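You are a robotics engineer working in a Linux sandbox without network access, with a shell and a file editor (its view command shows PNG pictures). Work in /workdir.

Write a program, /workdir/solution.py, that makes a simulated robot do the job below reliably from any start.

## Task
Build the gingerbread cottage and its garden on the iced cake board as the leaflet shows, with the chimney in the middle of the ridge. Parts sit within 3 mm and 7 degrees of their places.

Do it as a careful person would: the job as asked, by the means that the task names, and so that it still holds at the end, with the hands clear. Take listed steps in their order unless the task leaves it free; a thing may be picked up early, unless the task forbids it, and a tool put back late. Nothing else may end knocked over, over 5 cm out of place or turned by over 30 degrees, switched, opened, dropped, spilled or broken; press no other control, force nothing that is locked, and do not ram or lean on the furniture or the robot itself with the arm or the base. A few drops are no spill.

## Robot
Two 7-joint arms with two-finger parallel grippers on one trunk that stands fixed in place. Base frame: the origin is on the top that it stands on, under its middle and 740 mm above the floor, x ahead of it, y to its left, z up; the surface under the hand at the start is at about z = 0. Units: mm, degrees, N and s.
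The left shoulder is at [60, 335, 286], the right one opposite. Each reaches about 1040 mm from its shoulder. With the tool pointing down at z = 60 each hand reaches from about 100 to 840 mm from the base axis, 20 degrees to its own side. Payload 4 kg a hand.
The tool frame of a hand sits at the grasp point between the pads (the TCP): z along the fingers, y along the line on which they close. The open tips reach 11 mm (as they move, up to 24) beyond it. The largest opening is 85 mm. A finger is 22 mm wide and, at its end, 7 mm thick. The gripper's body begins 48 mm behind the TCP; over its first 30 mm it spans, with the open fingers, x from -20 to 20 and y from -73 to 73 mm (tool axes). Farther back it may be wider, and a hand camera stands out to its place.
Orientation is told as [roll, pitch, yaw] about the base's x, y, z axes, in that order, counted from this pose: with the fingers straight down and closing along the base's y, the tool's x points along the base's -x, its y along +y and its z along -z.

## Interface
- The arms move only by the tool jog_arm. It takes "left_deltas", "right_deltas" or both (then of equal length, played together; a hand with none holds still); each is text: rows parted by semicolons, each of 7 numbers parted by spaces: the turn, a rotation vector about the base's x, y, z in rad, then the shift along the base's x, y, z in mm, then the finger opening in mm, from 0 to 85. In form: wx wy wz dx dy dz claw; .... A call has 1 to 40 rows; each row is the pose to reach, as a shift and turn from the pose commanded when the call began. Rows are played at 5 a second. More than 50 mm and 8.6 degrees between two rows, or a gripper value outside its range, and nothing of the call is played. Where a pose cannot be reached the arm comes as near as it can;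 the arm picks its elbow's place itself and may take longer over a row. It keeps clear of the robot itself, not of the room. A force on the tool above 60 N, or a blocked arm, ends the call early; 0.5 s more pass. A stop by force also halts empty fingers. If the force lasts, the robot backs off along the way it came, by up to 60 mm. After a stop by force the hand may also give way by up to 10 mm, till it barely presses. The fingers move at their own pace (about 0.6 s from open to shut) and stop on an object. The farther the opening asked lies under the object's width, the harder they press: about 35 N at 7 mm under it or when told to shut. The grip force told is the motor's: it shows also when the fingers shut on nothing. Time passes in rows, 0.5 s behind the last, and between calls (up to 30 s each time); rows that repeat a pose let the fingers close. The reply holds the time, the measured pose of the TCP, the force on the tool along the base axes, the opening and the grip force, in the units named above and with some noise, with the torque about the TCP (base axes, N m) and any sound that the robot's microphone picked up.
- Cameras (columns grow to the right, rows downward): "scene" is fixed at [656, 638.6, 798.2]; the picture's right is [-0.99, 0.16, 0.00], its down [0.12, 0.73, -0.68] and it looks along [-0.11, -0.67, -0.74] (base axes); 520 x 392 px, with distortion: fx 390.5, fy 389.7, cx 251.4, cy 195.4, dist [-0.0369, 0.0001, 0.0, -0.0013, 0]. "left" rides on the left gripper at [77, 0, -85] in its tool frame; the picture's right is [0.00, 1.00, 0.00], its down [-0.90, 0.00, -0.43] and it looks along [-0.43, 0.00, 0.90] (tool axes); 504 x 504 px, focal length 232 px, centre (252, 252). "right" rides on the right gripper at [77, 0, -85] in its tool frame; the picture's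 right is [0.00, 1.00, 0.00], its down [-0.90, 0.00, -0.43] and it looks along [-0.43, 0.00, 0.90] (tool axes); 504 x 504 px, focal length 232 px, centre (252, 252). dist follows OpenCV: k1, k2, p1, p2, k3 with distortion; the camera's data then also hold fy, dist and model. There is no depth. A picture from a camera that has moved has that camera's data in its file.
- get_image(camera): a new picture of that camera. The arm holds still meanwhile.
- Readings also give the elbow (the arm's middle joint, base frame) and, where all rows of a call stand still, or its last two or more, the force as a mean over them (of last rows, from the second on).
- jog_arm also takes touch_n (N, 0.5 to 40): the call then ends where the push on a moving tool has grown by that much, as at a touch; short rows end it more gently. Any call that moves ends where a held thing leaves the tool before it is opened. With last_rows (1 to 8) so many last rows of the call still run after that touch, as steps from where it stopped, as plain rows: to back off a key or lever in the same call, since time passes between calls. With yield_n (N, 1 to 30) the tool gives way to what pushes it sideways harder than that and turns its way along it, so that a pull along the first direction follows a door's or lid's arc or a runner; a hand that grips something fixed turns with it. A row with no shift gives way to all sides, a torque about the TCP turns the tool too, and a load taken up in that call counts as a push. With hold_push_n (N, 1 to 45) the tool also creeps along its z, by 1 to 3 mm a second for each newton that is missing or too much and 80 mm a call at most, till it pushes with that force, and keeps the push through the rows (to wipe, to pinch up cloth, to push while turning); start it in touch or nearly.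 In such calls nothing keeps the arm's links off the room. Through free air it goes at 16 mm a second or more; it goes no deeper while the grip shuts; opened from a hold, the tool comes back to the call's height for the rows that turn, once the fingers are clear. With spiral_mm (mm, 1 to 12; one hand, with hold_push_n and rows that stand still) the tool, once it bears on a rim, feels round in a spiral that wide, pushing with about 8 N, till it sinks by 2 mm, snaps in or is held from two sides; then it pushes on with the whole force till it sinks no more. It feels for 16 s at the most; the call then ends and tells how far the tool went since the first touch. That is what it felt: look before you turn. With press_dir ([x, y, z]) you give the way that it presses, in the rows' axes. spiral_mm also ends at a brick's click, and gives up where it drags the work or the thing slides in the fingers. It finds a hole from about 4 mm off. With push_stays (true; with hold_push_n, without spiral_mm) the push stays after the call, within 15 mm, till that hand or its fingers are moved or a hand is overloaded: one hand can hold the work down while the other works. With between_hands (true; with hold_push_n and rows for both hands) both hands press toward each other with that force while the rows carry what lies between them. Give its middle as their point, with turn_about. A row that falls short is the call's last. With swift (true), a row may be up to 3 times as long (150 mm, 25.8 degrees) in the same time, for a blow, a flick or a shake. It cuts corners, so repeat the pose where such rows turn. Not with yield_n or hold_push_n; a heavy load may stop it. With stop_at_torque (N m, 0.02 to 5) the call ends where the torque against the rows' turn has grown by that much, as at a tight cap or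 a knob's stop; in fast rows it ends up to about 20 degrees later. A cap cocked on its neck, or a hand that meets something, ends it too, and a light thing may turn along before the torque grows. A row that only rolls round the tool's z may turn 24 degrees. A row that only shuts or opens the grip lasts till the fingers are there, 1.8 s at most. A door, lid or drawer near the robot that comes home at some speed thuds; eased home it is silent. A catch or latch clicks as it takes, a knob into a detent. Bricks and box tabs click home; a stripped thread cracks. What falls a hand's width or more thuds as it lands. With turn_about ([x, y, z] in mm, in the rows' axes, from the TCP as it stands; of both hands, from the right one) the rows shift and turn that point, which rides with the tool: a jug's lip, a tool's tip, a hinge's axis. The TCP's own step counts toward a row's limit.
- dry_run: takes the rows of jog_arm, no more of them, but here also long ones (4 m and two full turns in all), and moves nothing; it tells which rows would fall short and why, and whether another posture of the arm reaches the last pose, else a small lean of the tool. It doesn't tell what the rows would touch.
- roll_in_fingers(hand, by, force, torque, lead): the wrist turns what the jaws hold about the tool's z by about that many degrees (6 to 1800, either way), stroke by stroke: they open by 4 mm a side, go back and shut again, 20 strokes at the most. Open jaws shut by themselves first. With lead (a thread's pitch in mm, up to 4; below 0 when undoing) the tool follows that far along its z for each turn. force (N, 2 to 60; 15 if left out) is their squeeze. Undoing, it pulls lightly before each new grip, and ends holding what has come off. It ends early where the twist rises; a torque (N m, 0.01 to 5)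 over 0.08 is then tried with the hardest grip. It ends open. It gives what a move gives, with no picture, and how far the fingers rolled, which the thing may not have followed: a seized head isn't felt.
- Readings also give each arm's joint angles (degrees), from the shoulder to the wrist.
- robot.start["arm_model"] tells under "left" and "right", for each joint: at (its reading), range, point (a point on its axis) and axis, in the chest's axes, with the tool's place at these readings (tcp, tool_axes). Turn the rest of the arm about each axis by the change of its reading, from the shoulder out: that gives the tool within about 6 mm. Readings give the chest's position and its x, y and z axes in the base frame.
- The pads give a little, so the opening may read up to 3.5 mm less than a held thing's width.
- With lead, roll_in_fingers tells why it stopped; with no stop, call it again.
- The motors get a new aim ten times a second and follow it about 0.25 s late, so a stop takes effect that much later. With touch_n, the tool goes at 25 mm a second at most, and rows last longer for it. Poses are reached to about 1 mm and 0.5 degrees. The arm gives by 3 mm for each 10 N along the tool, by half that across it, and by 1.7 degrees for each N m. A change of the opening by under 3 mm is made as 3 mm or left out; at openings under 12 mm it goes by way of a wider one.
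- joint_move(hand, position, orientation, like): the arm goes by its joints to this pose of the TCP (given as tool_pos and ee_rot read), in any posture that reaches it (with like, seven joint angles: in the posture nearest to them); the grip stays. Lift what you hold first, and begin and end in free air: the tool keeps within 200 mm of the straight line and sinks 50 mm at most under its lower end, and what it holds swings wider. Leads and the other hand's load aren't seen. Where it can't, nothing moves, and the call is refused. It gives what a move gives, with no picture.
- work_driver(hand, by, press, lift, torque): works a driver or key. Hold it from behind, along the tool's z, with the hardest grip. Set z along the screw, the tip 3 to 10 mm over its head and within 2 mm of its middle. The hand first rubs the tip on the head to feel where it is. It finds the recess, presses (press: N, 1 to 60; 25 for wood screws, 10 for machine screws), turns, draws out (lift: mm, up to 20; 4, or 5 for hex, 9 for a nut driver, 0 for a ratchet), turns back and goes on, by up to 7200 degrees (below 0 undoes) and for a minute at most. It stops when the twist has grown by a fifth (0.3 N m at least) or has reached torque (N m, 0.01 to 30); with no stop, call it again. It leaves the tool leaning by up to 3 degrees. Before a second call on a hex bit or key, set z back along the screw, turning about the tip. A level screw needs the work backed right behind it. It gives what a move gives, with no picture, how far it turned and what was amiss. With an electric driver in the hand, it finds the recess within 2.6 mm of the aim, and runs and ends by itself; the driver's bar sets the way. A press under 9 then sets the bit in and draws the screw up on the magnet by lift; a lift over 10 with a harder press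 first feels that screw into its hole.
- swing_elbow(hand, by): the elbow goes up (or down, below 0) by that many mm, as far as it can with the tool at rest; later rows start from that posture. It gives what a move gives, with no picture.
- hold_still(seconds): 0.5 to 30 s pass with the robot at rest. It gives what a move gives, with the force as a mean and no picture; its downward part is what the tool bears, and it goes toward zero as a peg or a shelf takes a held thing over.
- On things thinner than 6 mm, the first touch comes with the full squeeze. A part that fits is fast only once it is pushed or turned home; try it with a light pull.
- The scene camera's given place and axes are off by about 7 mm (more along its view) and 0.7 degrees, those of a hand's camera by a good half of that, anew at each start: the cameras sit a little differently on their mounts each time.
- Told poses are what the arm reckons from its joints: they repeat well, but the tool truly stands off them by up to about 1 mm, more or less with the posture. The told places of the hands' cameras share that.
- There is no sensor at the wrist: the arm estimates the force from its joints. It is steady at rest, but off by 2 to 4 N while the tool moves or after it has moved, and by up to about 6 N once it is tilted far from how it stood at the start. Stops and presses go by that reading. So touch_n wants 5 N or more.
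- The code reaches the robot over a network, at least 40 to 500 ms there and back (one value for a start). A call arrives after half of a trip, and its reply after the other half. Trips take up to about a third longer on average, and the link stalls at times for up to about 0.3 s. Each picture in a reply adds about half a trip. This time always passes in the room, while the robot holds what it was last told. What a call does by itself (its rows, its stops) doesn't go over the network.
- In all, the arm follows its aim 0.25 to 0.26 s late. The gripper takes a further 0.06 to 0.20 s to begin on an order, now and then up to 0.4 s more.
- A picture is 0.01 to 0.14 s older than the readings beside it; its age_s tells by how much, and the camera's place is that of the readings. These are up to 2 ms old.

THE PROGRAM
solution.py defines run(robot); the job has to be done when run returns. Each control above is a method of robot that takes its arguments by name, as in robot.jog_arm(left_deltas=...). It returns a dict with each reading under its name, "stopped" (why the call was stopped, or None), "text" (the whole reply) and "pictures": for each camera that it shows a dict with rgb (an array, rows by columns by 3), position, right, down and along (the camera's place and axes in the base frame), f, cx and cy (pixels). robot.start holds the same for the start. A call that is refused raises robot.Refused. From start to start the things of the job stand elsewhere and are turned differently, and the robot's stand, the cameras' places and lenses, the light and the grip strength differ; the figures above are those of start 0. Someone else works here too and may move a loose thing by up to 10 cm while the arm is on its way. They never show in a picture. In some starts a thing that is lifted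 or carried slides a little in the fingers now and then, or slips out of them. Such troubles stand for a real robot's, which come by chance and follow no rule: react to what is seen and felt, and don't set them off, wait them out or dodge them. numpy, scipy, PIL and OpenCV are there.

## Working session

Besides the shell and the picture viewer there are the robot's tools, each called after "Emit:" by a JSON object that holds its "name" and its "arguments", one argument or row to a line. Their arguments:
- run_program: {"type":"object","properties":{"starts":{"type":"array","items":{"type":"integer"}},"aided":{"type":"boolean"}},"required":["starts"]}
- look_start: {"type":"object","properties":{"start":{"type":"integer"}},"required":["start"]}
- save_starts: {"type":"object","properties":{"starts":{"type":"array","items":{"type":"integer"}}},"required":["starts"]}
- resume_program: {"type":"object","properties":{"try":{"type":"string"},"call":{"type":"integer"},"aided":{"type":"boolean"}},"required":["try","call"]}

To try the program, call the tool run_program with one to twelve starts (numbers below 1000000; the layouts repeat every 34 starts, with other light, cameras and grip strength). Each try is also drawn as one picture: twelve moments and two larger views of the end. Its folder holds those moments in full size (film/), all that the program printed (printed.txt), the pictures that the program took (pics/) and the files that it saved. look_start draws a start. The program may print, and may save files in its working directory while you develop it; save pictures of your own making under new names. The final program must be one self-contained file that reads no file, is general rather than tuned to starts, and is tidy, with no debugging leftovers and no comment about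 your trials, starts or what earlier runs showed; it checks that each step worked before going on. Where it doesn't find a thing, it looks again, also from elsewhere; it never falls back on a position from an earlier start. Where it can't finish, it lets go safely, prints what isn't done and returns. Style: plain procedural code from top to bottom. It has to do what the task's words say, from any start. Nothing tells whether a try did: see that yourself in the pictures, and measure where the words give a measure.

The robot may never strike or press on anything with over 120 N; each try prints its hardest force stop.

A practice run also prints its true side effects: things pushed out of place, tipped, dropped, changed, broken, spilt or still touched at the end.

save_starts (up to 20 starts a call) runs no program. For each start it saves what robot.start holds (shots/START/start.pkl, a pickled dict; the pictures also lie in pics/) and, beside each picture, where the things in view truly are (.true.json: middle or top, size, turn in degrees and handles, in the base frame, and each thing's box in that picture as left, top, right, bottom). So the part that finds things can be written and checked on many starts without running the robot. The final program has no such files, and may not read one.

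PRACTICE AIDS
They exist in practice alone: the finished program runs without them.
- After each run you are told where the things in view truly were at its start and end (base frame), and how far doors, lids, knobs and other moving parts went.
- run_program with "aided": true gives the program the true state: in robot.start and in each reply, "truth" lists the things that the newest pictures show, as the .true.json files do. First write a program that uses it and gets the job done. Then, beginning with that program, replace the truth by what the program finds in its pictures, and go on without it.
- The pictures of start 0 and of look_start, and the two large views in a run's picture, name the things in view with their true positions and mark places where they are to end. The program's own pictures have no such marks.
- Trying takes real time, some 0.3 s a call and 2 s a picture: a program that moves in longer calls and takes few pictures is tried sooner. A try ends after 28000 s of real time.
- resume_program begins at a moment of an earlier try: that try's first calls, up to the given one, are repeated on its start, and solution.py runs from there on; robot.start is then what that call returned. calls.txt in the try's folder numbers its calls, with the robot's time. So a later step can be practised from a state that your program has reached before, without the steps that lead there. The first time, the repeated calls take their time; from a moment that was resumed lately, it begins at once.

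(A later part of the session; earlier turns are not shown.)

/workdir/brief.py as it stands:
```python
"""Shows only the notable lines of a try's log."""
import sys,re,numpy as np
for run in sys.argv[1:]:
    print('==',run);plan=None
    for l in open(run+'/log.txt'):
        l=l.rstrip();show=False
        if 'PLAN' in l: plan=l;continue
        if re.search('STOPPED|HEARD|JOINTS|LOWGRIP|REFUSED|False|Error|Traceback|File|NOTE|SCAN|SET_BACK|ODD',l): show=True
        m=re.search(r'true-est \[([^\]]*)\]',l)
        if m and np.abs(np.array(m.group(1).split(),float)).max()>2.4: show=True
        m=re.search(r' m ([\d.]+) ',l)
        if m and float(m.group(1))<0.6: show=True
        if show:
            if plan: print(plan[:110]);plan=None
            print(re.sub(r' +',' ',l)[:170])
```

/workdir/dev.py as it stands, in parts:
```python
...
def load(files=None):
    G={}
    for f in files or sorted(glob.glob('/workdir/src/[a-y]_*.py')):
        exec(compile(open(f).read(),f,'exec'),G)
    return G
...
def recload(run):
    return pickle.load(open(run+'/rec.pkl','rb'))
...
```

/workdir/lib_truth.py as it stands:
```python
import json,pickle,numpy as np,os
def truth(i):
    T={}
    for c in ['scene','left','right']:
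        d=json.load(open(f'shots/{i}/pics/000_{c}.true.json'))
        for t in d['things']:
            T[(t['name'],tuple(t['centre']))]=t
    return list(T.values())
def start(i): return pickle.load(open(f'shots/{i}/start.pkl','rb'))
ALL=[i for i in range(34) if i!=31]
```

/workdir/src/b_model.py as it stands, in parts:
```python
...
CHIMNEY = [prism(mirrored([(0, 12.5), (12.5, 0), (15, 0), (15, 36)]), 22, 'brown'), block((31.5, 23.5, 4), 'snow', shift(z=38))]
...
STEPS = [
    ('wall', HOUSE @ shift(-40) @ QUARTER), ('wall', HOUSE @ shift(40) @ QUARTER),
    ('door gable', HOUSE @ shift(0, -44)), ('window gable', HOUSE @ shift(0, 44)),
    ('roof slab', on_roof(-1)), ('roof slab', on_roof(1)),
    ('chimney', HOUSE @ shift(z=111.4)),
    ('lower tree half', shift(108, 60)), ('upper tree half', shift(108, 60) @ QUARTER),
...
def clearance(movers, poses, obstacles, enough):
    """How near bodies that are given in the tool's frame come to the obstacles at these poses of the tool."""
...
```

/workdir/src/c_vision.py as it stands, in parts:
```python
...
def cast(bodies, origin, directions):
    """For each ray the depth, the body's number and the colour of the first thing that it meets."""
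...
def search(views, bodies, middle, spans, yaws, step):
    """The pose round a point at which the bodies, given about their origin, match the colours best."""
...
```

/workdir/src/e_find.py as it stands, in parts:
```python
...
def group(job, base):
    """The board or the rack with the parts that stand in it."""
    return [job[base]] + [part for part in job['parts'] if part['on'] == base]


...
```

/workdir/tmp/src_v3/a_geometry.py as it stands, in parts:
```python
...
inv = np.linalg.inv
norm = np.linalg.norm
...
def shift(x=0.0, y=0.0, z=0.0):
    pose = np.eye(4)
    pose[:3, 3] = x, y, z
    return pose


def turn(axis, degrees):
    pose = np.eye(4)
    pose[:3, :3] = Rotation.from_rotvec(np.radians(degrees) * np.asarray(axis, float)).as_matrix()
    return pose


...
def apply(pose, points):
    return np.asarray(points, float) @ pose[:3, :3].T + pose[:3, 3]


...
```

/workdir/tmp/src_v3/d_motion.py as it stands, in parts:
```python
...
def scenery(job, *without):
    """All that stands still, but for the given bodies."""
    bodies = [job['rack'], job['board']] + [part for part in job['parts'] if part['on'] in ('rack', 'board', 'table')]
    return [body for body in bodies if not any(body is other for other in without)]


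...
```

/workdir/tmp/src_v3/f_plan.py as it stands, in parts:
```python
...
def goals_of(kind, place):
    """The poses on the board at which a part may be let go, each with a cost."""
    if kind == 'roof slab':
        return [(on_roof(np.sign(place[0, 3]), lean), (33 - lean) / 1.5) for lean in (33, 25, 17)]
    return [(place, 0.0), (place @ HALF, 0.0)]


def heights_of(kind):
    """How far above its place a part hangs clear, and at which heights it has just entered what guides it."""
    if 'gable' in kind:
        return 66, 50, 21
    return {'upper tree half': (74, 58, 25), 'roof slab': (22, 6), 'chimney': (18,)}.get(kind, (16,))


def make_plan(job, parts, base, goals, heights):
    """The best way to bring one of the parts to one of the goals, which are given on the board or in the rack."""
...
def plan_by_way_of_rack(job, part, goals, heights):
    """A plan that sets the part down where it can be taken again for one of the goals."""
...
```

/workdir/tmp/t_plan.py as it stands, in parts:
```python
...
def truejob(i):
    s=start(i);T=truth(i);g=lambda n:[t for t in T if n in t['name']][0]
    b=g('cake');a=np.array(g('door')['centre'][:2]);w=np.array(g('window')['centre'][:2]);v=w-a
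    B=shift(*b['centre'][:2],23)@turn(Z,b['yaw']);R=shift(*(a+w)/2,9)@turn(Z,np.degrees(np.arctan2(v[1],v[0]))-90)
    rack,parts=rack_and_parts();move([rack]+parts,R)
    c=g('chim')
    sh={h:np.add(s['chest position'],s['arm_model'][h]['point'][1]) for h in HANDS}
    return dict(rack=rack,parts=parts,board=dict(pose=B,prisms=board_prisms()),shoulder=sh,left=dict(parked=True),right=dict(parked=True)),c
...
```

View /workdir/tmp/a.png

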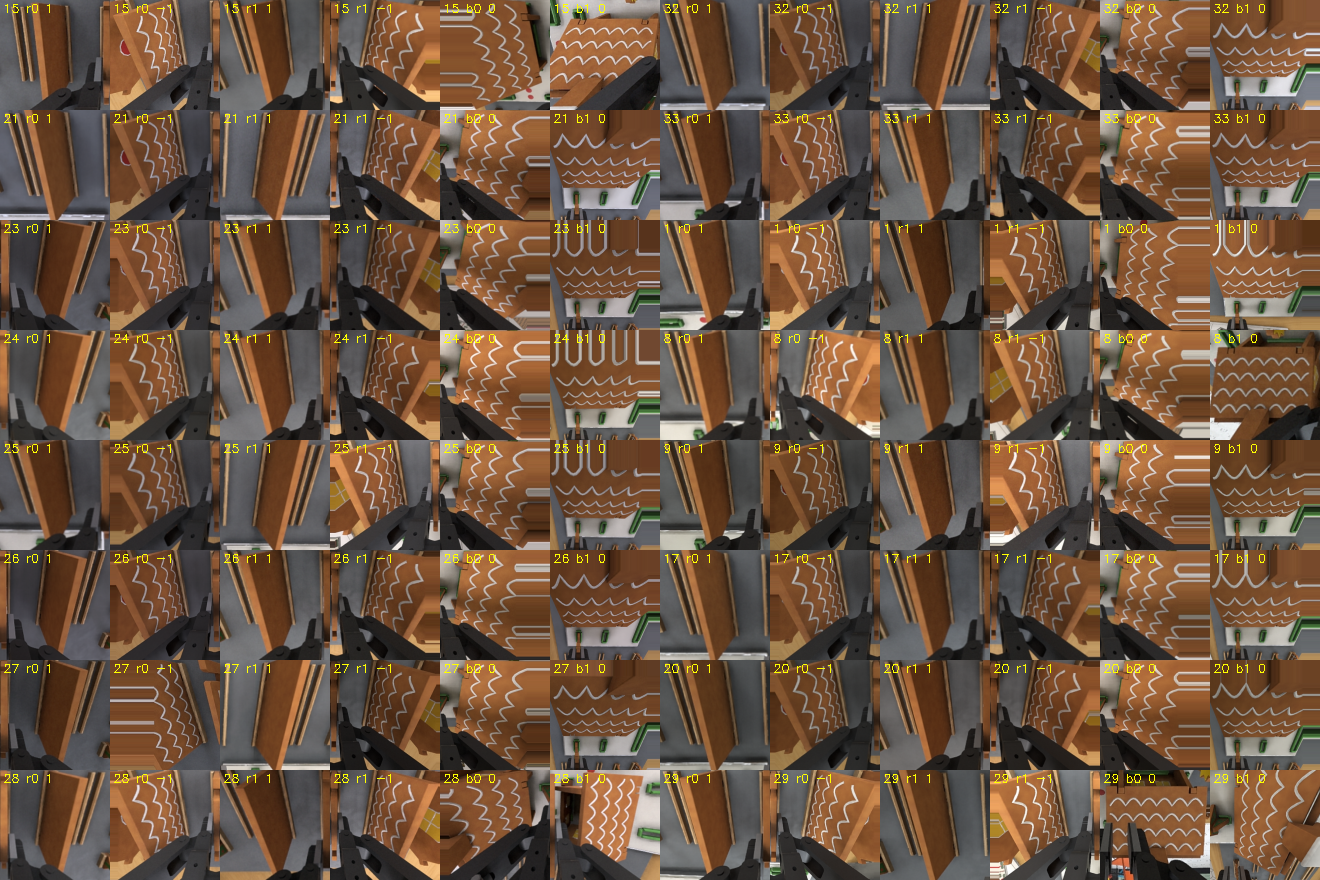

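```bash
cd /workdir && python3 - <<'E'
import sys;sys.path.insert(0,'/workdir')
from dev import *
import numpy as np,cv2
R=recload('runs/019_start50')
for c,n,r in R['calls']:
    if 181<=c<=184 and 't' in r: print(c,n,r['t'],r['left_tool_pos'],r['left_ee_rot'],r['left_finger_gap'],r['left_grasp_force'],r.get('heard'))
for c,T in R['truth']:
    if 165<=c<=187: print(c,[(t['centre'],t['yaw'],t['tilt']) for t in T if 'chim' in t['name']])
R2=recload('runs/019_start49')
im=[R['views'][i]['view']['rgb'] for i in (49,50,51)]+[R2['views'][i]['view']['rgb'] for i in (94,95,97)]
cv2.imwrite('tmp/a.png',np.vstack([np.hstack(im[:3]),np.hstack(im[3:])])[...,::-1])
E
```

```text
181 jog_arm 353.9 [687.2, 464.0, 55.6] [0.1, -2.1, 81.9] 24.1 4.2 None
182 jog_arm 356.8 [483.5, 381.9, 101.9] [0.0, -1.9, 31.0] 21.5 0.1 None
183 jog_arm 357.9 [483.0, 381.8, 101.7] [0.1, -1.9, 31.0] 30.7 0.0 None
184 jog_arm 361.8 [511.9, 316.7, 229.1] [0.1, 0.0, 90.0] 30.7 0.0 None
165 [([686.0, 454.0, 16.0], -98.0, 88)]
166 [([686.0, 454.0, 16.0], -98.0, 88)]
167 [([686.0, 454.0, 16.0], -98.0, 88)]
168 [([686.0, 454.0, 16.0], -98.0, 88)]
169 [([686.0, 454.0, 16.0], -98.0, 88)]
170 [([686.0, 454.0, 16.0], -98.0, 88)]
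171 [([686.0, 453.0, 16.0], -98.0, 88)]
172 [([686.0, 453.0, 16.0], -98.0, 88)]
173 [([686.0, 453.0, 16.0], -98.0, 88)]
174 [([686.0, 453.0, 16.0], -98.0, 88)]
175 [([686.0, 453.0, 16.0], -98.0, 88)]
176 [([686.0, 453.0, 16.0], -98.0, 88)]
177 [([686.0, 453.0, 16.0], -98.0, 88)]
178 [([686.0, 453.0, 16.0], -98.0, 88)]
179 [([686.0, 453.0, 16.0], -98.0, 88)]
180 [([686.0, 453.0, 16.0], -98.0, 88)]
181 [([686.0, 453.0, 36.0], -99.0, 88)]
182 [([528.0, 431.0, 12.0], 116.0, 88)]
183 [([528.0, 431.0, 12.0], 116.0, 88)]
184 [([528.0, 431.0, 12.0], 116.0, 88)]
185 [([528.0, 431.0, 12.0], 116.0, 88)]
186 [([528.0, 431.0, 12.0], 116.0, 88)]
187 [([528.0, 431.0, 12.0], 116.0, 88)]
```

View /workdir/tmp/a.png

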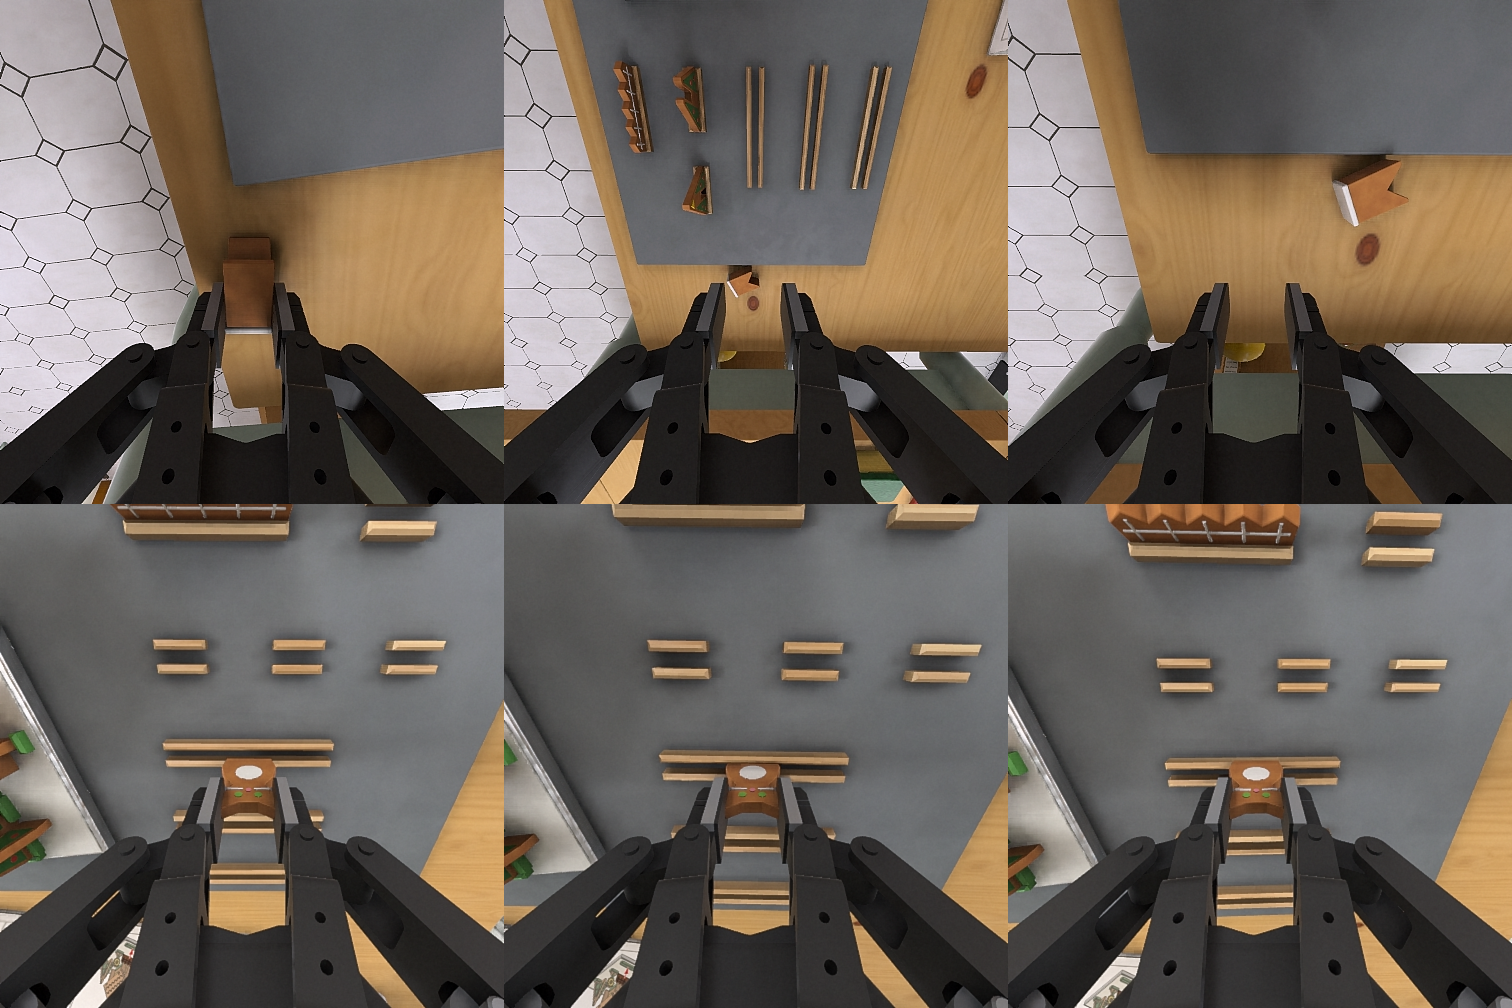

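```bash
cd /workdir && cat > tmp/t_jumps.py <<'E'
import re,glob,numpy as np,sys
rows=[]
for f in sorted(glob.glob('runs/01[3-9]_*/log.txt')+glob.glob('runs/02*/log.txt')):
    L=open(f).read().split('\n')
    for i,l in enumerate(L):
        m=re.search(r'SCAN (.*) gain ([\d.]+) \[(.*)\]',l)
        if m and float(m.group(2))>4 and 'fit' in L[i+1] and 'true-est' in L[i+1] and 'true-est' in L[i-1]:
            g=lambda s:(float(re.search(r' m ([\d.]+)',s).group(1)),np.array(re.search(r'true-est \[([^\]]*)\]',s).group(1).split(),float))
            (m0,e0),(m1,e1)=g(L[i-1]),g(L[i+1]);held='watch' in ''.join(L[i+2:i+3])
            n0,n1=np.linalg.norm(e0),np.linalg.norm(e1)
            if abs(n0-n1)>1.0 and min(n0,n1)<15: rows.append((float(m.group(2)),f[5:-8],m.group(1),'held' if held else 'rest',m0,m1,round(n0,1),round(n1,1),'GOOD' if n1<n0 else 'bad',np.array(m.group(3).split(),float).tolist()))
for r in sorted(rows): print(*r)
E
python3 tmp/t_jumps.py
```

```text
4.1 017_start17 roof slab rest 0.83 0.95 1.1 2.7 bad [0.0, -2.0, 0.0]
4.1 017_start17 wall held 0.72 0.74 2.8 0.6 GOOD [0.0, 2.0, 2.0]
4.1 019_start39 roof slab held 0.67 0.76 1.4 2.8 bad [0.0, 2.0, -1.0]
4.1 019_start49 lower tree half held 0.7 0.85 0.8 3.8 bad [0.0, -4.0, -0.0]
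4.2 019_start39 short sunflower held 0.66 0.68 0.9 6.1 bad [4.0, 6.0, -9.0]
4.3 014_start8 door gable rest 0.64 0.84 2.1 3.3 bad [-0.6, -1.8, 0.6]
4.3 015_start8 roof slab rest 0.84 0.96 1.0 2.7 bad [0.0, -2.0, 0.0]
4.3 015_start8 tall sunflower held 0.39 0.51 5.2 3.3 GOOD [2.0, -5.0, -1.0]
4.3 018_start26 roof slab rest 0.88 0.98 0.8 2.1 bad [0.0, -2.0, 0.0]
4.3 019_start49 cat held 0.76 0.74 0.9 11.6 bad [-6.0, 8.0, -3.0]
4.4 015_start17 roof slab rest 0.85 0.96 1.2 2.6 bad [-0.0, -2.0, 0.0]
4.4 019_start52 cat rest 0.87 0.88 1.1 3.4 bad [1.0, -3.0, 0.0]
4.5 014_start1 chimney rest 0.93 0.95 2.3 3.5 bad [-1.0, -1.0, 2.0]
4.5 017_start8 roof slab rest 0.84 0.96 1.0 2.8 bad [0.0, -2.0, 0.0]
4.5 018_start15 roof slab rest 0.85 0.96 1.0 2.1 bad [-0.0, 1.0, 0.0]
4.5 019_start52 fence held 0.8 0.98 0.9 2.1 bad [-0.0, 2.0, 0.0]
4.6 015_start9 roof slab rest 0.87 0.96 0.3 2.2 bad [0.0, -2.0, 0.0]
4.7 015_start14 chimney rest 0.9 0.91 0.7 2.0 bad [0.0, -2.0, 0.0]
4.7 018_start15 chimney held 0.75 0.72 0.7 3.9 bad [-2.0, -5.0, -1.0]
4.7 018_start24 roof slab rest 0.86 0.98 1.0 2.4 bad [0.0, -2.0, 0.0]
5.0 017_start9 roof slab rest 0.87 0.98 0.2 2.3 bad [0.0, -2.0, 0.0]
5.1 019_start34 fence held 0.55 0.78 1.2 4.5 bad [0.0, -4.0, 2.0]
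5.2 017_start24 roof slab rest 0.45 0.84 7.1 2.7 GOOD [-0.0, 3.0, -0.0]
5.4 015_start14 roof slab rest 0.87 0.98 0.3 2.4 bad [-0.0, -2.0, 0.0]
6.0 015_start16 chimney held 0.9 0.8 1.6 5.0 bad [3.0, -3.0, 1.0]
6.2 017_start24 roof slab rest 0.83 0.96 0.8 4.4 bad [-0.0, 4.0, 2.0]
6.3 019_start41 chimney held 0.7 0.73 2.2 1.2 GOOD [1.0, -1.0, -0.0]
6.4 015_start16 chimney held 0.95 0.95 1.7 5.2 bad [4.0, -3.0, 0.0]
6.4 019_start39 short sunflower held 0.61 0.88 5.5 9.4 bad [0.0, 4.0, 2.0]
6.5 018_start15 chimney held 0.7 0.81 2.6 1.6 GOOD [0.0, 0.0, -3.0]
7.0 017_start9 chimney held 0.93 0.92 0.4 3.3 bad [2.0, 2.0, -5.0]
8.0 017_start1 roof slab rest 0.51 0.58 1.5 4.5 bad [2.0, -4.0, -3.0]
9.3 018_start15 chimney held 0.83 0.9 1.0 3.5 bad [-2.0, 3.0, -1.0]
9.4 019_start64 wall held 0.72 0.89 2.6 1.4 GOOD [-3.0, 1.0, 1.0]
9.6 015_start16 chimney held 0.36 0.75 9.7 1.6 GOOD [1.0, 10.0, 0.0]
11.7 017_start17 wall held 0.58 0.82 2.3 3.3 bad [-2.0, -5.0, 0.0]
12.0 015_start16 chimney held 0.36 0.89 8.6 2.7 GOOD [1.0, 10.0, -1.0]
12.8 015_start16 chimney held 0.64 0.96 3.1 10.4 bad [5.0, -1.0, 5.0]
13.1 015_start17 wall held 0.52 0.83 1.8 3.5 bad [-2.0, 2.0, 4.0]
13.5 015_start6 wall held 0.74 0.93 1.7 3.4 bad [0.0, -5.0, 2.0]
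14.0 015_start16 chimney held 0.86 0.95 1.6 9.0 bad [6.0, -2.0, 5.0]
14.4 015_start16 chimney held 0.9 1.0 1.8 5.3 bad [-2.0, -4.0, -2.0]
17.2 014_start1 chimney held 0.55 0.9 2.6 3.6 bad [-2.0, 6.0, 2.0]
24.7 015_start16 chimney held 0.25 0.79 5.1 2.1 GOOD [3.0, -1.0, -1.0]
32.5 017_start9 chimney held 0.43 1.0 4.2 2.6 GOOD [1.0, -2.0, 5.0]
```

```bash
cd /workdir && cat > tmp/t_troubles.py <<'E'
"""true moves of resting things and true slides in the fingers"""
import sys,glob,pickle,numpy as np
sys.path.insert(0,'/workdir')
from dev import *
G=load();inv=np.linalg.inv;norm=np.linalg.norm
for run in sorted(sys.argv[1:]):
    try: R=recload(run)
    except Exception: continue
    out=[];first=None
    V=[v for v in R['views'] if v.get('truth')]
    # chimney at rest
    held=[v['call'] for v in V if any(b['name']=='chimney' and b.get('on') in('left','right') for b in v['bodies'])]
    end=(held[0]-4) if held else 1e9
    C=[(c,np.array(t['centre'])) for c,T in R['truth'] if 0<c<end for t in T if 'chim' in t['name']]
    for (c0,a),(c1,b) in zip(C,C[1:]):
        if norm(a-b)>4 and abs(a[2]-b[2])<3: out.append(f'chimney moved {norm(a-b):.0f} between calls {c0}-{c1}')
    # in-hand: take view against the first held view
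    for v0,v1 in zip(V,V[1:]):
        for b0,b1 in zip(v0['bodies'],v1['bodies']):
            h=b1.get('on')
            if h in('left','right') and b0.get('on')!=h:
                P=[]
                for v,b in((v0,b0),(v1,b1)):
                    T=[t for t in v['truth'] if b['name'].split()[-1] in t['name'] and b['name'].split()[0] in t['name']]
                    if T: P.append(min((G['apply'](inv(v['tools'][h]),t['centre']) for t in T),key=norm))
                if len(P)==2 and norm(P[0]-P[1])>2.8: out.append(f"{b1['name']} slid {(P[1]-P[0]).round(0)} call {v1['call']}")
    if out: print(run[5:],*out,sep=' | ',flush=True)
E
python3 tmp/t_troubles.py runs/01[2-9]_start* 2>&1 | cut -c1-260; ls -d runs/01[2-9]_start* | wc -l
```

```text
012_start2 | wall slid [ -0.  35. -64.] call 33 | wall slid [  1.  37. -64.] call 51 | door gable slid [ -0.  32. -71.] call 69 | window gable slid [  0.  35. -70.] call 91 | roof slab slid [ -0.  34. -59.] call 107 | roof slab slid [ -1.  34. -59.] call 127 |
013_start0 | wall slid [ -1.  36. -63.] call 39 | wall slid [ -0.  35. -63.] call 57 | door gable slid [  1.  35. -70.] call 75 | window gable slid [ -0.  34. -71.] call 93 | roof slab slid [  1.  34. -60.] call 111 | roof slab slid [  1.  35. -59.] call 132 |
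013_start10 | wall slid [  0.  35. -64.] call 39 | wall slid [  2.  34. -64.] call 57 | door gable slid [ -1.  35. -70.] call 75 | window gable slid [  2.  34. -71.] call 93 | roof slab slid [ -0.  35. -57.] call 109 | roof slab slid [ -0.  37. -59.] call 130 
013_start3 | wall slid [ -1.  35. -64.] call 37 | wall slid [ -0.  33. -63.] call 57 | door gable slid [  1.  37. -70.] call 75 | window gable slid [ -0.  32. -70.] call 93 | roof slab slid [  0.  35. -58.] call 109 | roof slab slid [  0.  39. -59.] call 130 |
013_start4 | wall slid [  1.  36. -64.] call 35 | wall slid [ -0.  34. -65.] call 53 | door gable slid [  0.  34. -72.] call 69 | window gable slid [ -1.  35. -72.] call 85 | roof slab slid [ -0.  35. -58.] call 101 | roof slab slid [  1.  35. -60.] call 122 |
013_start5 | chimney moved 59 between calls 153-154 | chimney moved 34 between calls 155-156 | wall slid [  2.  35. -63.] call 33 | wall slid [ -1.  36. -64.] call 57 | door gable slid [ -0.  39. -71.] call 75 | window gable slid [ -1.  35. -71.] call 93 | roo
013_start7 | wall slid [ -0.  34. -64.] call 33 | wall slid [ -2.  37. -65.] call 55 | door gable slid [  1.  35. -72.] call 73 | window gable slid [ -1.  36. -70.] call 91 | roof slab slid [  0.  35. -59.] call 107 | roof slab slid [  0.  36. -60.] call 128 |
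014_start1 | roof slab slid [0. 3. 2.] call 117
015_start11 | short sunflower slid [ 0. -3. -0.] call 266
015_start12 | tall sunflower slid [-3.  0.  1.] call 264 | short sunflower slid [-3.  1. -0.] call 300
016_start16 | roof slab slid [-3. -0.  1.] call 123
017_start20 | tall sunflower slid [ 3. -0.  1.] call 280
017_start30 | tall sunflower slid [-3. -3.  1.] call 245
018_start25 | lower tree half slid [-1. -3. -1.] call 230 | tall sunflower slid [ 2. -2.  1.] call 268
018_start26 | tall sunflower slid [-3.  2.  1.] call 234 | short sunflower slid [-3.  1.  0.] call 276
018_start27 | lower tree half slid [-2.  3. -0.] call 206
018_start32 | wall slid [-1.  3. -0.] call 64
019_start35 | chimney moved 76 between calls 38-39
019_start56 | fence slid [ 2. -2.  0.] call 321
019_start63 | wall slid [-1. -3. -0.] call 52
019_start64 | tall sunflower slid [ 3. -1.  1.] call 295
56
```

```bash
cd /workdir && cat tmp/t_plan.py; cat dev.py
```

```text
import sys,time;sys.path.insert(0,'.')
from dev import *
globals().update(load())
from lib_truth import *
def truejob(i):
    s=start(i);T=truth(i);g=lambda n:[t for t in T if n in t['name']][0]
    b=g('cake');a=np.array(g('door')['centre'][:2]);w=np.array(g('window')['centre'][:2]);v=w-a
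    B=shift(*b['centre'][:2],23)@turn(Z,b['yaw']);R=shift(*(a+w)/2,9)@turn(Z,np.degrees(np.arctan2(v[1],v[0]))-90)
    rack,parts=rack_and_parts();move([rack]+parts,R)
    c=g('chim')
    sh={h:np.add(s['chest position'],s['arm_model'][h]['point'][1]) for h in HANDS}
    return dict(rack=rack,parts=parts,board=dict(pose=B,prisms=board_prisms()),shoulder=sh,left=dict(parked=True),right=dict(parked=True)),c
if __name__=='__main__':
  for i in eval(sys.argv[1]):
    job,c=truejob(i);out=[];t=time.time()
    P=shift(*c['centre'])@turn(Z,c['yaw'])@(turn(Y,90) if c['tilt']>45 else np.eye(4))@shift(z=-20)
    job['parts'].append(dict(kind='chimney',pose=P,prisms=CHIMNEY,on='table'))
    for kind,place in STEPS:
        cand=[p for p in job['parts'] if p['kind']==kind and p['on']!='board']
        pl=make_plan(job,cand,'board',goals_of(kind,place),heights_of(kind))
        if pl is None:
            pl=plan_by_way_of_rack(job,cand[0],goals_of(kind,place),heights_of(kind))
            if pl:
                out.append(f"[{pl['hand'][0]}{np.degrees(np.arccos(-pl['grip'][2,2])):.0f} {pl['goal'][:2,3].round()} {pl['cost']:.0f}]");cand[0]['pose']=job['rack']['pose']@pl['goal']
                pl=make_plan(job,cand,'board',goals_of(kind,place),heights_of(kind))
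        if pl is None: out.append('NONE');p=cand[0]
        else:
            p=pl['part'];tl=np.degrees(np.arccos(-pl['grip'][2,2]));ln=np.degrees(np.arccos(pl['goal'][2,2]))
            out.append(f"{pl['hand'][0]}{tl:.0f}"+(f"/{ln:.0f}" if ln>1 else '')+(f'w{pl["width"]}' if pl['width']>7 else '')+f":{pl['cost']:.0f}"+('LOW' if (job['board']['pose']@pl['goal']@pl['grip'])[2,0]<-0.45 else ''))
            for h in HANDS:job[h]['parked']=h!=pl['hand']
        p['on']='board';p['pose']=job['board']['pose']@place
    print(i,c['tilt'],' '.join(out),round(time.time()-t),flush=True)
import glob,pickle,sys,time,os
def load(files=None):
    G={}
    for f in files or sorted(glob.glob('/workdir/src/[a-y]_*.py')):
        exec(compile(open(f).read(),f,'exec'),G)
    return G
def overlay(G,view,bodies,others,k=3,crop=None):
    import cv2,numpy as np
    im=cv2.resize(view['rgb'],None,fx=k,fy=k,interpolation=cv2.INTER_CUBIC)
    pts,n,c=G['outline_points'](view,bodies,others)
    if len(pts):
        px=G['project'](view,pts)[0];off,seen=G['edge_offsets'](view,px,n,c,2)
        for p,d,s,cc in zip(px,off,seen,c):
            q=((p+0.5)*k-0.5).round().astype(int)
            cv2.circle(im,tuple(q),1,((0,255,0) if cc[3] else (0,255,255)) if s and abs(d)<0.9 else ((255,255,0) if cc[3] else (255,0,255)),-1)
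    if crop: im=im[crop[1]*k:crop[3]*k,crop[0]*k:crop[2]*k]
    return im
def recload(run):
    return pickle.load(open(run+'/rec.pkl','rb'))
def review(G,R,i):
    """rebuild view i with hues and hand"""
    import numpy as np
    V=R['views'][i];v=dict(V['view'])
    r,g,b=np.moveaxis(v['rgb'].astype(np.float32),2,0);v['hues']=np.dstack([r-g,g-b,b,2*np.log(r+20)])
    v['hands']=[dict(pose=V['tools'][h],prisms=G['gripper_prisms'](V['gaps'][h]+1)) for h in V['tools']]
    return v
def rebody(G,b):
    b=dict(b);n=b['name']
    if n=='board': b['prisms']=G.setdefault('_bp',None) or G['board_prisms']();G['_bp']=b['prisms']
    elif n=='rack': b['prisms']=G.setdefault('_rp',None) or G['rack_and_parts']()[0]['prisms'];G['_rp']=b['prisms']
    elif n=='chimney': b['prisms']=G['CHIMNEY']
    else: b['prisms']=[G['prism'](G['KINDS'][n][0],7.0,'brown')]
    return b
def showfit(G,R,k,zoom=2,crop=None,after=True):
    F=R['fits'][k];bs=[rebody(G,b) for b in F['bodies']];os_=[rebody(G,b) for b in F['others']]
    if after: G['move'](bs,F['change'])
    return [overlay(G,review(G,R,i),bs,os_,zoom,crop) for i in [F['view']]]
```

```bash
cd /workdir && cat > tmp/t_drop.py <<'E'
"""which random resting poses of the chimney have a plan"""
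import sys,time;sys.path.insert(0,'.');sys.path.insert(0,'tmp')
from t_plan import *
rng=np.random.default_rng(int(sys.argv[1]));res=[]
for i in eval(sys.argv[2]):
    job,c=truejob(i)
    for kind,place in STEPS[:6]:
        p=[p for p in job['parts'] if p['kind']==kind and p['on']!='board'][0];p['on']='board';p['pose']=job['board']['pose']@place
    kind,place=STEPS[6];fixed=scenery(job);n=0
    ch=dict(kind='chimney',prisms=CHIMNEY,on='table',pose=np.eye(4));job['parts'].append(ch)
    while n<int(sys.argv[3]):
        q=(rng.uniform(20,320),rng.uniform(-200,500),0);spot=apply(job['rack']['pose'],q)
        floor=400-cast(fixed,np.r_[spot[:2],400],np.array([[0,0,-1.0]]))[0][0]
        if floor>24: continue
        k=rng.integers(3);rest,h=((np.eye(4),20),(turn(Y,88.4),15.6),(turn(X,88.4),11.6))[k]
        ch['pose']=shift(spot[0],spot[1],floor+h)@turn(Z,rng.uniform(0,360))@rest@shift(z=-20)
        if clearance([dict(ch,pose=np.eye(4))],[shift(z=1.0)@ch['pose']],fixed,1)==0: continue
        n+=1;t=time.time()
        pl=make_plan(job,[ch],'board',goals_of(kind,place),heights_of(kind));how='direct'
        if not pl: pl=plan_by_way_of_rack(job,ch,goals_of(kind,place),heights_of(kind));how='via' if pl else 'NONE'
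        res.append((k,how))
        if not pl: print(i,'type',k,'at',np.round(q[:2]),'floor',round(floor),'t',round(time.time()-t),flush=True)
from collections import Counter
print(sorted(Counter(res).items()))
E
(python3 tmp/t_drop.py 1 "[16,2,8]" 20 > tmp/o1.txt &  python3 tmp/t_drop.py 2 "[15,0,24]" 20 > tmp/o2.txt; wait); cat tmp/o1.txt tmp/o2.txt
```

```text
16 type 2 at [183. -63.] floor 23 t 5
2 type 2 at [272.  73.] floor 9 t 6
2 type 1 at [ 30. 101.] floor 23 t 5
8 type 2 at [111. -78.] floor 23 t 7
8 type 2 at [303. 369.] floor 9 t 5
8 type 2 at [304. 473.] floor 0 t 5
[((np.int64(0), 'direct'), 21), ((np.int64(1), 'NONE'), 1), ((np.int64(1), 'direct'), 15), ((np.int64(1), 'via'), 4), ((np.int64(2), 'NONE'), 5), ((np.int64(2), 'direct'), 6), ((np.int64(2), 'via'), 8)]
15 type 2 at [124. 158.] floor 9 t 6
15 type 2 at [ 116. -166.] floor 9 t 7
15 type 1 at [184. 355.] floor 9 t 4
0 type 1 at [161. 212.] floor 9 t 5
0 type 2 at [257. 309.] floor 9 t 5
0 type 0 at [146. -13.] floor 23 t 28
[((np.int64(0), 'NONE'), 1), ((np.int64(0), 'direct'), 22), ((np.int64(1), 'NONE'), 2), ((np.int64(1), 'direct'), 10), ((np.int64(1), 'via'), 8), ((np.int64(2), 'NONE'), 3), ((np.int64(2), 'direct'), 7), ((np.int64(2), 'via'), 7)]
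```

```bash
cd /workdir && python3 brief.py runs/019_start* | grep -E "^==|False|STOPPED|HEARD|SET_BACK|ODD|REFUSED|LOWGRIP|PLAN" | awk '/PLAN/{p=$0;next} {if(p&&$1!="==")print substr(p,1,60);p="";print}' | cut -c1-150
```

```text
== runs/019_start34
131 PLAN roof slab ('left', 'board', 'tilt 0 w 7.0 cost 11')
146 LOWER False
152 LOWER False
160 LOWER False
167 SET_BACK None
167 PUT False
317 PLAN cat ('right', 'board', 'tilt 0 w 26 cost 2') t 657.
335 watch False slid [-0.12 0.15 0.45 -0.08 0.16 -0.12] off [0.1 0.61 0.42 0.03 0.26 0.13] aside 0.0 true-est [ 0.6 -0.4 0.3] yaw 0 tilt 1 F 2.5
339 PLAN fence ('right', 'board', 'tilt 0 w 7.0 cost 6') t 7
356 LOWER False
== runs/019_start35
== runs/019_start39
111 PLAN roof slab ('left', 'board', 'tilt 0 w 7.0 cost 2') 
120 watch False slid [ 0.86 -0.34 -2.26 -0.27 -0.45 -0.21] off [ 1.28 -11.59 16.34 -0.18 -0.46 -0.53] aside 0.2 true-est [-1. 0.6 2.5] yaw -0 tilt 33 
122 watch False slid [ 0.77 -1. -2.12 -0.84 -0.37 -0.43] off [ 0.01 -12.8 18.31 -0.63 -0.06 0.08] aside 0.2 true-est [-1. 0.5 2.3] yaw 0 tilt 33 F 4.1
206 PLAN upper tree half ('left', 'board', 'tilt 0 w 7.0 cos
218 watch False slid [ 0.32 -0.09 0.02 -0.05 -0.07 -0. ] off [-0.21 0.04 57.77 0.16 0.13 -0.22] aside 0.0 true-est [0.2 0.7 1.2] yaw 0 tilt 0 F 2.9
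220 watch False slid [ 0.32 -0.12 0.02 -0.25 -0.07 -0.01] off [ 1.17 0.34 24.93 -0.47 -0.13 0.28] aside 0.0 true-est [-0.8 0.9 1.1] yaw -0 tilt 1 F 3.
222 watch False slid [ 0.87 -0.01 0.14 -0.26 -0.22 -0. ] off [-0.28 -0.22 -0.04 -0.38 0.08 -0.11] aside 0.0 true-est [-0.7 0.7 1. ] yaw 0 tilt 1 F 3.2
244 PLAN short sunflower ('right', 'board', 'tilt 12 w 7.0 c
257 LOWER False
268 SET_BACK None
268 PUT False
== runs/019_start41
133 PLAN roof slab ('right', 'board', 'tilt 0 w 7.0 cost 11'
150 LOWER False
163 SET_BACK None
163 PUT False
== runs/019_start42
192 PLAN lower tree half ('left', 'board', 'tilt 0 w 7.0 cos
207 LOWER False
302 PLAN cat ('right', 'board', 'tilt 15 w 26 cost 8') t 753
318 watch False slid [ 0.14 -0.14 0.26 -0.16 -0.02 -0.06] off [ 0.4 0.39 0.53 -0.08 -0.32 0.17] aside 0.0 true-est [-0.2 0.1 0.4] yaw 0 tilt 0 F 2.7
== runs/019_start47
== runs/019_start49
115 PLAN roof slab ('left', 'board', 'tilt 0 w 7.0 cost 2') 
128 LOWER False
135 watch False slid [-1.06 -6.78 -0.69 -4.97 0.69 -0.13] off [ 1.84 -7.68 2.28 -4.45 0.3 -0.01] aside 0.4 true-est [-0.5 0.5 2.4] yaw -0 tilt 37 F 4.
136 LOWER False
219 PLAN lower tree half ('left', 'board', 'tilt 0 w 7.0 cos
234 LOWER False
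319 PLAN cat ('right', 'rack', 'tilt 0 w 26 cost 12') t 695.
338 LOWER False
345 PLAN cat ('left', 'board', 'tilt 0 w 26 cost 11') t 743.
353 TAKE False
== runs/019_start50
164 PLAN chimney ('left', 'rack', 'tilt 90 w 24 cost 45') t 
182 STOPPED jog_arm stopped in row 13 (left hand): the held thing left the tool; the commanded pose is now the measured one [1.3, 0.6, -0.1] [-1.5, 0.
182 LOWGRIP 0.1 21.5
182 HOVER False
183 PUT False
== runs/019_start52
== runs/019_start56
== runs/019_start63
148 PLAN roof slab ('left', 'board', 'tilt 0 w 7.0 cost 11')
167 LOWER False
175 LOWER False
== runs/019_start64
31 PLAN wall ('left', 'board', 'tilt 0 w 7.0 cost 2') t 106.
48 LOWER False
54 LOWER False
63 SET_BACK None
63 PUT False
334 PLAN cat ('right', 'board', 'tilt 0 w 26 cost 1') t 849.
352 watch False slid [ 0.02 0.28 0.44 -0.18 0.31 0. ] off [ 0.19 -0.02 0.78 0.33 0.18 -0.07] aside 0.0 true-est [0.8 1.3 0.3] yaw 0 tilt 1 F 2.2
```

```bash
cd /workdir && show(){ awk -v a=$2 -v b=$3 '$1>=a && $1<=b' runs/019_start$1/log.txt | grep -E "watch|LOWER|SCAN|PLAN|STOP|stands" | sed 's/  */ /g; s/true-est/te/; s/watch True//' | cut -c1-150; echo; }; show 34 131 190; show 41 133 185; show 49 115 150; show 63 148 190
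```

```text
131 stands True [-0.46 0.8 -1.14 -0.04 0.26 -0.1 ] te [-0.2 -0.2 0.8] yaw 0 tilt 45
131 PLAN roof slab ('left', 'board', 'tilt 0 w 7.0 cost 11') t 281.4 real 359
135 SCAN roof slab gain 4.3 [-0. -1. 0.]
142  slid [-0.28 0.32 0.35 0.42 -0.07 0.13] off [ 1.02 -8.61 19.96 0.53 0.13 0.46] aside 1.0 te [ 0.6 -1.3 0.4] yaw -0 tilt 25 F 2.8
145  slid [-1.81 -0.69 0.69 -0.38 0.36 0.11] off [ 0.14 -3.89 6.62 -0.84 0.61 -0.07] aside 0.6 te [ 1.2 -1.4 1. ] yaw -1 tilt 26 F 3.4
146 LOWER False
148  slid [-1.98 -0.66 1.26 -0.32 0.43 0.19] off [-0.42 -9.41 20.01 0.13 -0.28 0.02] aside 1.4 te [ 1.4 -1. 0.4] yaw -0 tilt 25 F 3.7
151  slid [-1.41 -1.63 1.41 -1. 0.31 0.16] off [ 1.58 -3.76 8.53 -0.81 -0.3 0.15] aside 1.8 te [ 1.7 -1. -0.4] yaw -0 tilt 26 F 3.0
152 LOWER False
154  slid [-1.02 -1.06 1.33 -0.61 0.46 0.17] off [ 0.37 -7.71 16.78 0.26 0.32 -0.2 ] aside -0.5 te [ 1.3 -0.7 0.4] yaw -1 tilt 25 F 3.4
156  slid [-1.06 -1.02 1.37 -0.56 0.6 0.21] off [-0.42 -9.22 19.97 0.34 0.15 0.2 ] aside -0.6 te [ 1.2 -0.5 -0.2] yaw -0 tilt 25 F 3.2
159 SCAN roof slab gain 5.4 [-0. 2. 1.]
159  slid [ 0.91 -0.95 0.07 -0.58 -1.1 0.1 ] off [ 1.28 -2.68 4.27 -0.14 -1.52 0.11] aside -0.6 te [ 0.7 -0.9 2. ] yaw 0 tilt 25 F 2.8
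160 LOWER False
162  slid [ 0.95 -2.12 0.41 -1.24 -1.06 0.18] off [ 0.25 -1.3 18.09 -0.91 0. -0.3 ] aside 0.0 te [-0.2 -0.4 1.3] yaw -1 tilt 0 F 2.8
165  slid [ 1. -1.75 0.54 -1. -1.07 0.16] off [ 1.1 0.28 1.02 0.32 -0.35 0.22] aside 0.0 te [-1. 0.2 0.8] yaw 0 tilt 1 F 2.7
165 LOWER True
167 PLAN roof slab ('left', 'board', 'tilt 0 w 7.0 cost 8') t 349.0 real 457
169 SCAN roof slab gain 2.3 [ 0. -1. -0.]
176  slid [-0.09 -0.91 0.13 -0.51 -0.03 0.19] off [ 0.24 -10.16 19.73 -0.64 0.03 -0.02] aside 0.2 te [ 1.3 -0.7 1. ] yaw 0 tilt 26 F 3.3
179  slid [-0.09 -0.85 0.3 -0.47 -0.04 0.17] off [ 0.14 -3.28 5.75 -0.1 -0.07 -0.05] aside 0.1 te [ 1. -1.7 1. ] yaw 0 tilt 25 F 3.2
181  slid [ 0.01 -0.9 0.15 -0.52 -0.07 0.19] off [ 0.37 0.65 -0.06 0.32 0.17 0.16] aside -0.1 te [ 0.6 -1.3 0.6] yaw 0 tilt 25 F 3.1
181 LOWER True
187 stands True [ 0.12 0.54 -1.01 0.69 -0.16 -0.53] te [ 0.8 -1.1 0.3] yaw 0 tilt 45

133 stands True [-0.96 0.59 -0.99 0.47 -0.79 0.65] te [-0.2 -0.3 1.3] yaw -0 tilt 45
133 PLAN roof slab ('right', 'board', 'tilt 0 w 7.0 cost 11') t 275.3 real 368
144  slid [-0.26 -0.16 -0. 0.29 -0.01 -0.1 ] off [-0.11 -9.23 19.14 0.46 0.1 0.42] aside -0.0 te [ 0.3 -0.2 -1.1] yaw -0 tilt 25 F 3.8
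147 SCAN roof slab gain 3.5 [-1. 1. 2.]
147  slid [-0.23 0.03 0.04 0.29 -0.03 0.12] off [-1.58 -2.2 6.84 -0.05 -0.55 -0.13] aside 0.4 te [ 1.9 -0.8 -0. ] yaw 1 tilt 26 F 4.2
149  slid [-0.71 -1.82 0.17 -1.23 -0.03 0.02] off [-2.98 -2.94 4.66 -2.28 -0.46 0.12] aside 0.2 te [ 2.6 -1.6 -0.2] yaw 2 tilt 29 F 6.3
150 LOWER False
152 SCAN roof slab gain 9.2 [ 0. -1. 2.]
152  slid [ 2.53 -0.14 1.2 0.38 -2.37 -0. ] off [ 3.04 -7.79 21.16 1.65 -2.05 -0.03] aside 1.6 te [ 0. -0.4 -0.8] yaw 0 tilt 23 F 4.5
154  slid [ 2.53 -0.14 1.21 0.38 -2.33 -0.02] off [ 0.33 -8.53 19.22 0.07 0.1 -0.11] aside 1.5 te [ 0.4 0.6 -1. ] yaw 0 tilt 25 F 4.7
158  slid [ 2.74 0.07 1.28 0.57 -2.5 0.1 ] off [-0.86 1.15 17.43 0.23 -0.19 0.26] aside -0.0 te [ 0.8 0.9 -0.5] yaw -0 tilt 0 F 4.4
161  slid [ 3.18 0.09 1.35 0.52 -2.63 -0.02] off [ 0.53 -0.57 0.69 -0.22 -0.06 -0.42] aside -0.0 te [ 0.5 0.2 -0.7] yaw -0 tilt 0 F 4.3
161 LOWER True
163 PLAN roof slab ('right', 'board', 'tilt 0 w 7.0 cost 8') t 333.0 real 452
172  slid [ 0.03 -0.39 -0.01 0.11 -0.05 -0.12] off [-0.26 -9.86 19.96 -0.12 0.04 -0.16] aside 1.4 te [ 0.2 0. -0.2] yaw 0 tilt 25 F 4.2
175  slid [ 0.03 -0.32 0.02 0.22 -0.08 -0.07] off [ 0.21 -3.06 5.51 -0.02 -0.09 -0.05] aside 1.3 te [ 1. 0. -0.2] yaw 0 tilt 25 F 3.9
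177  slid [ 0.31 -0.83 0.12 -0.19 -0.32 -0.24] off [-1.2 0.2 0.45 -0.16 0.17 0.03] aside 1.3 te [ 0.4 0.1 -0.6] yaw 0 tilt 25 F 4.6
177 LOWER True
183 stands True [ 0.14 0.33 -0.14 0.13 -0.48 -0.36] te [ 0. -1.3 0.2] yaw 0 tilt 45

115 stands True [ 0.19 0.1 -0.56 0.12 0.27 0.2 ] te [ 0.8 -0.9 0.7] yaw -1 tilt 0
115 PLAN roof slab ('left', 'board', 'tilt 0 w 7.0 cost 2') t 258.7 real 334
124  slid [-0.2 0.21 -0.69 0.14 -0.12 0.13] off [ -0.14 -11.18 17.01 0.29 -0.46 -0.21] aside -0.2 te [0.1 0.7 0.6] yaw -1 tilt 33 F 3.6
127 SCAN roof slab gain 3.0 [-1. 0. 1.]
127  slid [-1.52 -1.53 -1.34 -1.11 0.29 0.25] off [-1.34 -5.96 5.68 -1.33 0.74 0.29] aside -0.6 te [0.2 0.3 1.8] yaw -0 tilt 34 F 3.5
128 LOWER False
130  slid [-2.04 -0.84 -1.36 -0.62 0.48 0.15] off [ -1.03 -11.49 17.12 0.3 0.03 -0.32] aside 0.3 te [1.1 0.8 1.3] yaw -1 tilt 32 F 2.9
133  slid [-1.45 -2.4 -1.12 -1.65 0.39 0.14] off [ 0.59 -4.61 6.38 -0.78 -0.21 0.14] aside 0.4 te [0.1 0.6 1.9] yaw -1 tilt 33 F 2.9
135 watch False slid [-1.06 -6.78 -0.69 -4.97 0.69 -0.13] off [ 1.84 -7.68 2.28 -4.45 0.3 -0.01] aside 0.4 te [-0.5 0.5 2.4] yaw -0 tilt 37 F 4.9
136 LOWER False
138  slid [-0.9 0.15 -0.6 0.14 0.57 0.08] off [-1.05 -3.63 17.85 5.05 0.05 0.12] aside -1.0 te [-0.6 0.3 2. ] yaw -1 tilt 28 F 3.1
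140  slid [-0.93 0.42 -0.45 0.32 0.55 0.09] off [ 0.17 -11.96 18.23 0.49 -0.1 0.08] aside -0.8 te [-0.3 0.2 2.1] yaw -1 tilt 32 F 2.6
143  slid [-0.92 0.65 -0.4 0.53 0.58 0.17] off [ 0.09 -3.05 5.21 0.04 0.11 0.2 ] aside -0.8 te [-0.4 -0.2 1.8] yaw -1 tilt 33 F 2.5
145  slid [-0.96 0.53 -0.32 0.41 0.57 0.17] off [ 0.21 -0.33 0.8 -0.04 0.32 -0.19] aside -0.7 te [0.4 0.1 0.9] yaw -0 tilt 33 F 3.3
145 LOWER True

148 stands True [-0.28 1.04 -0.87 0.49 -0.08 0.37] te [ 0.1 -0.2 1.1] yaw 0 tilt 45
148 PLAN roof slab ('left', 'board', 'tilt 0 w 7.0 cost 11') t 333.8 real 465
163  slid [-0.07 0.72 -0.69 0.41 -0.04 0.12] off [-0.81 -9.34 19.32 0.39 -0.15 0.26] aside -0.1 te [ 0.5 -1.7 0.2] yaw 0 tilt 24 F 1.9
166  slid [-0.08 -0.25 -0.47 -0.28 -0.03 0.11] off [ 1.48 -4.13 7.65 -0.62 -0.33 -0.38] aside 0.1 te [-0.2 -1. 1. ] yaw -0 tilt 25 F 2.3
167 LOWER False
169  slid [-0.13 -0.48 -0.23 -0.46 -0.02 0.1 ] off [-1.18 -8.44 17.64 -0.21 0.32 0.29] aside 1.2 te [ 0.1 -1.7 0.5] yaw 0 tilt 25 F 2.1
172  slid [-0.15 -1.76 0.05 -1.41 -0.01 0.09] off [ 0.28 -4.29 7.62 -1.07 -0.4 -0.08] aside 1.3 te [-0.6 -1.3 0.9] yaw -1 tilt 26 F 2.7
174  slid [ 0.95 -2.2 0.31 -2.26 -0.01 0.05] off [ 0.7 -3.25 1.36 -1.77 0.27 0.2 ] aside 1.1 te [-0.5 -1.4 6.2] yaw 0 tilt 26 F 3.1
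175 LOWER False
177  slid [ 1. -0.56 0.3 -1.02 0.03 0.11] off [-1.37 -5.86 18.24 1.51 0.19 -0.3 ] aside -0.9 te [-0.6 -1.5 7.1] yaw -0 tilt 23 F 2.9
179  slid [ 1. -0.49 0.32 -0.92 0.01 0.16] off [-0.47 -9.08 20.18 0.06 -0.05 0.06] aside -0.7 te [-1.2 -1.5 6.5] yaw 0 tilt 24 F 2.4
182  slid [ 0.99 -0.43 0.35 -0.88 0.05 0.13] off [ 0.47 -2.77 5.27 0.17 0. 0.03] aside -0.7 te [-0.1 -1.8 6.3] yaw 1 tilt 24 F 2.1
184  slid [ 0.98 -0.43 0.38 -0.86 0.06 0.14] off [0.65 0.13 0.08 0.22 0.04 0.05] aside -0.8 te [-1. -1.5 6.4] yaw 0 tilt 24 F 2.1
184 LOWER True
190 stands True [-0.37 1.01 -1.86 -0.13 0.13 0.43] te [ 0.5 -1.7 -1. ] yaw 0 tilt 45
```

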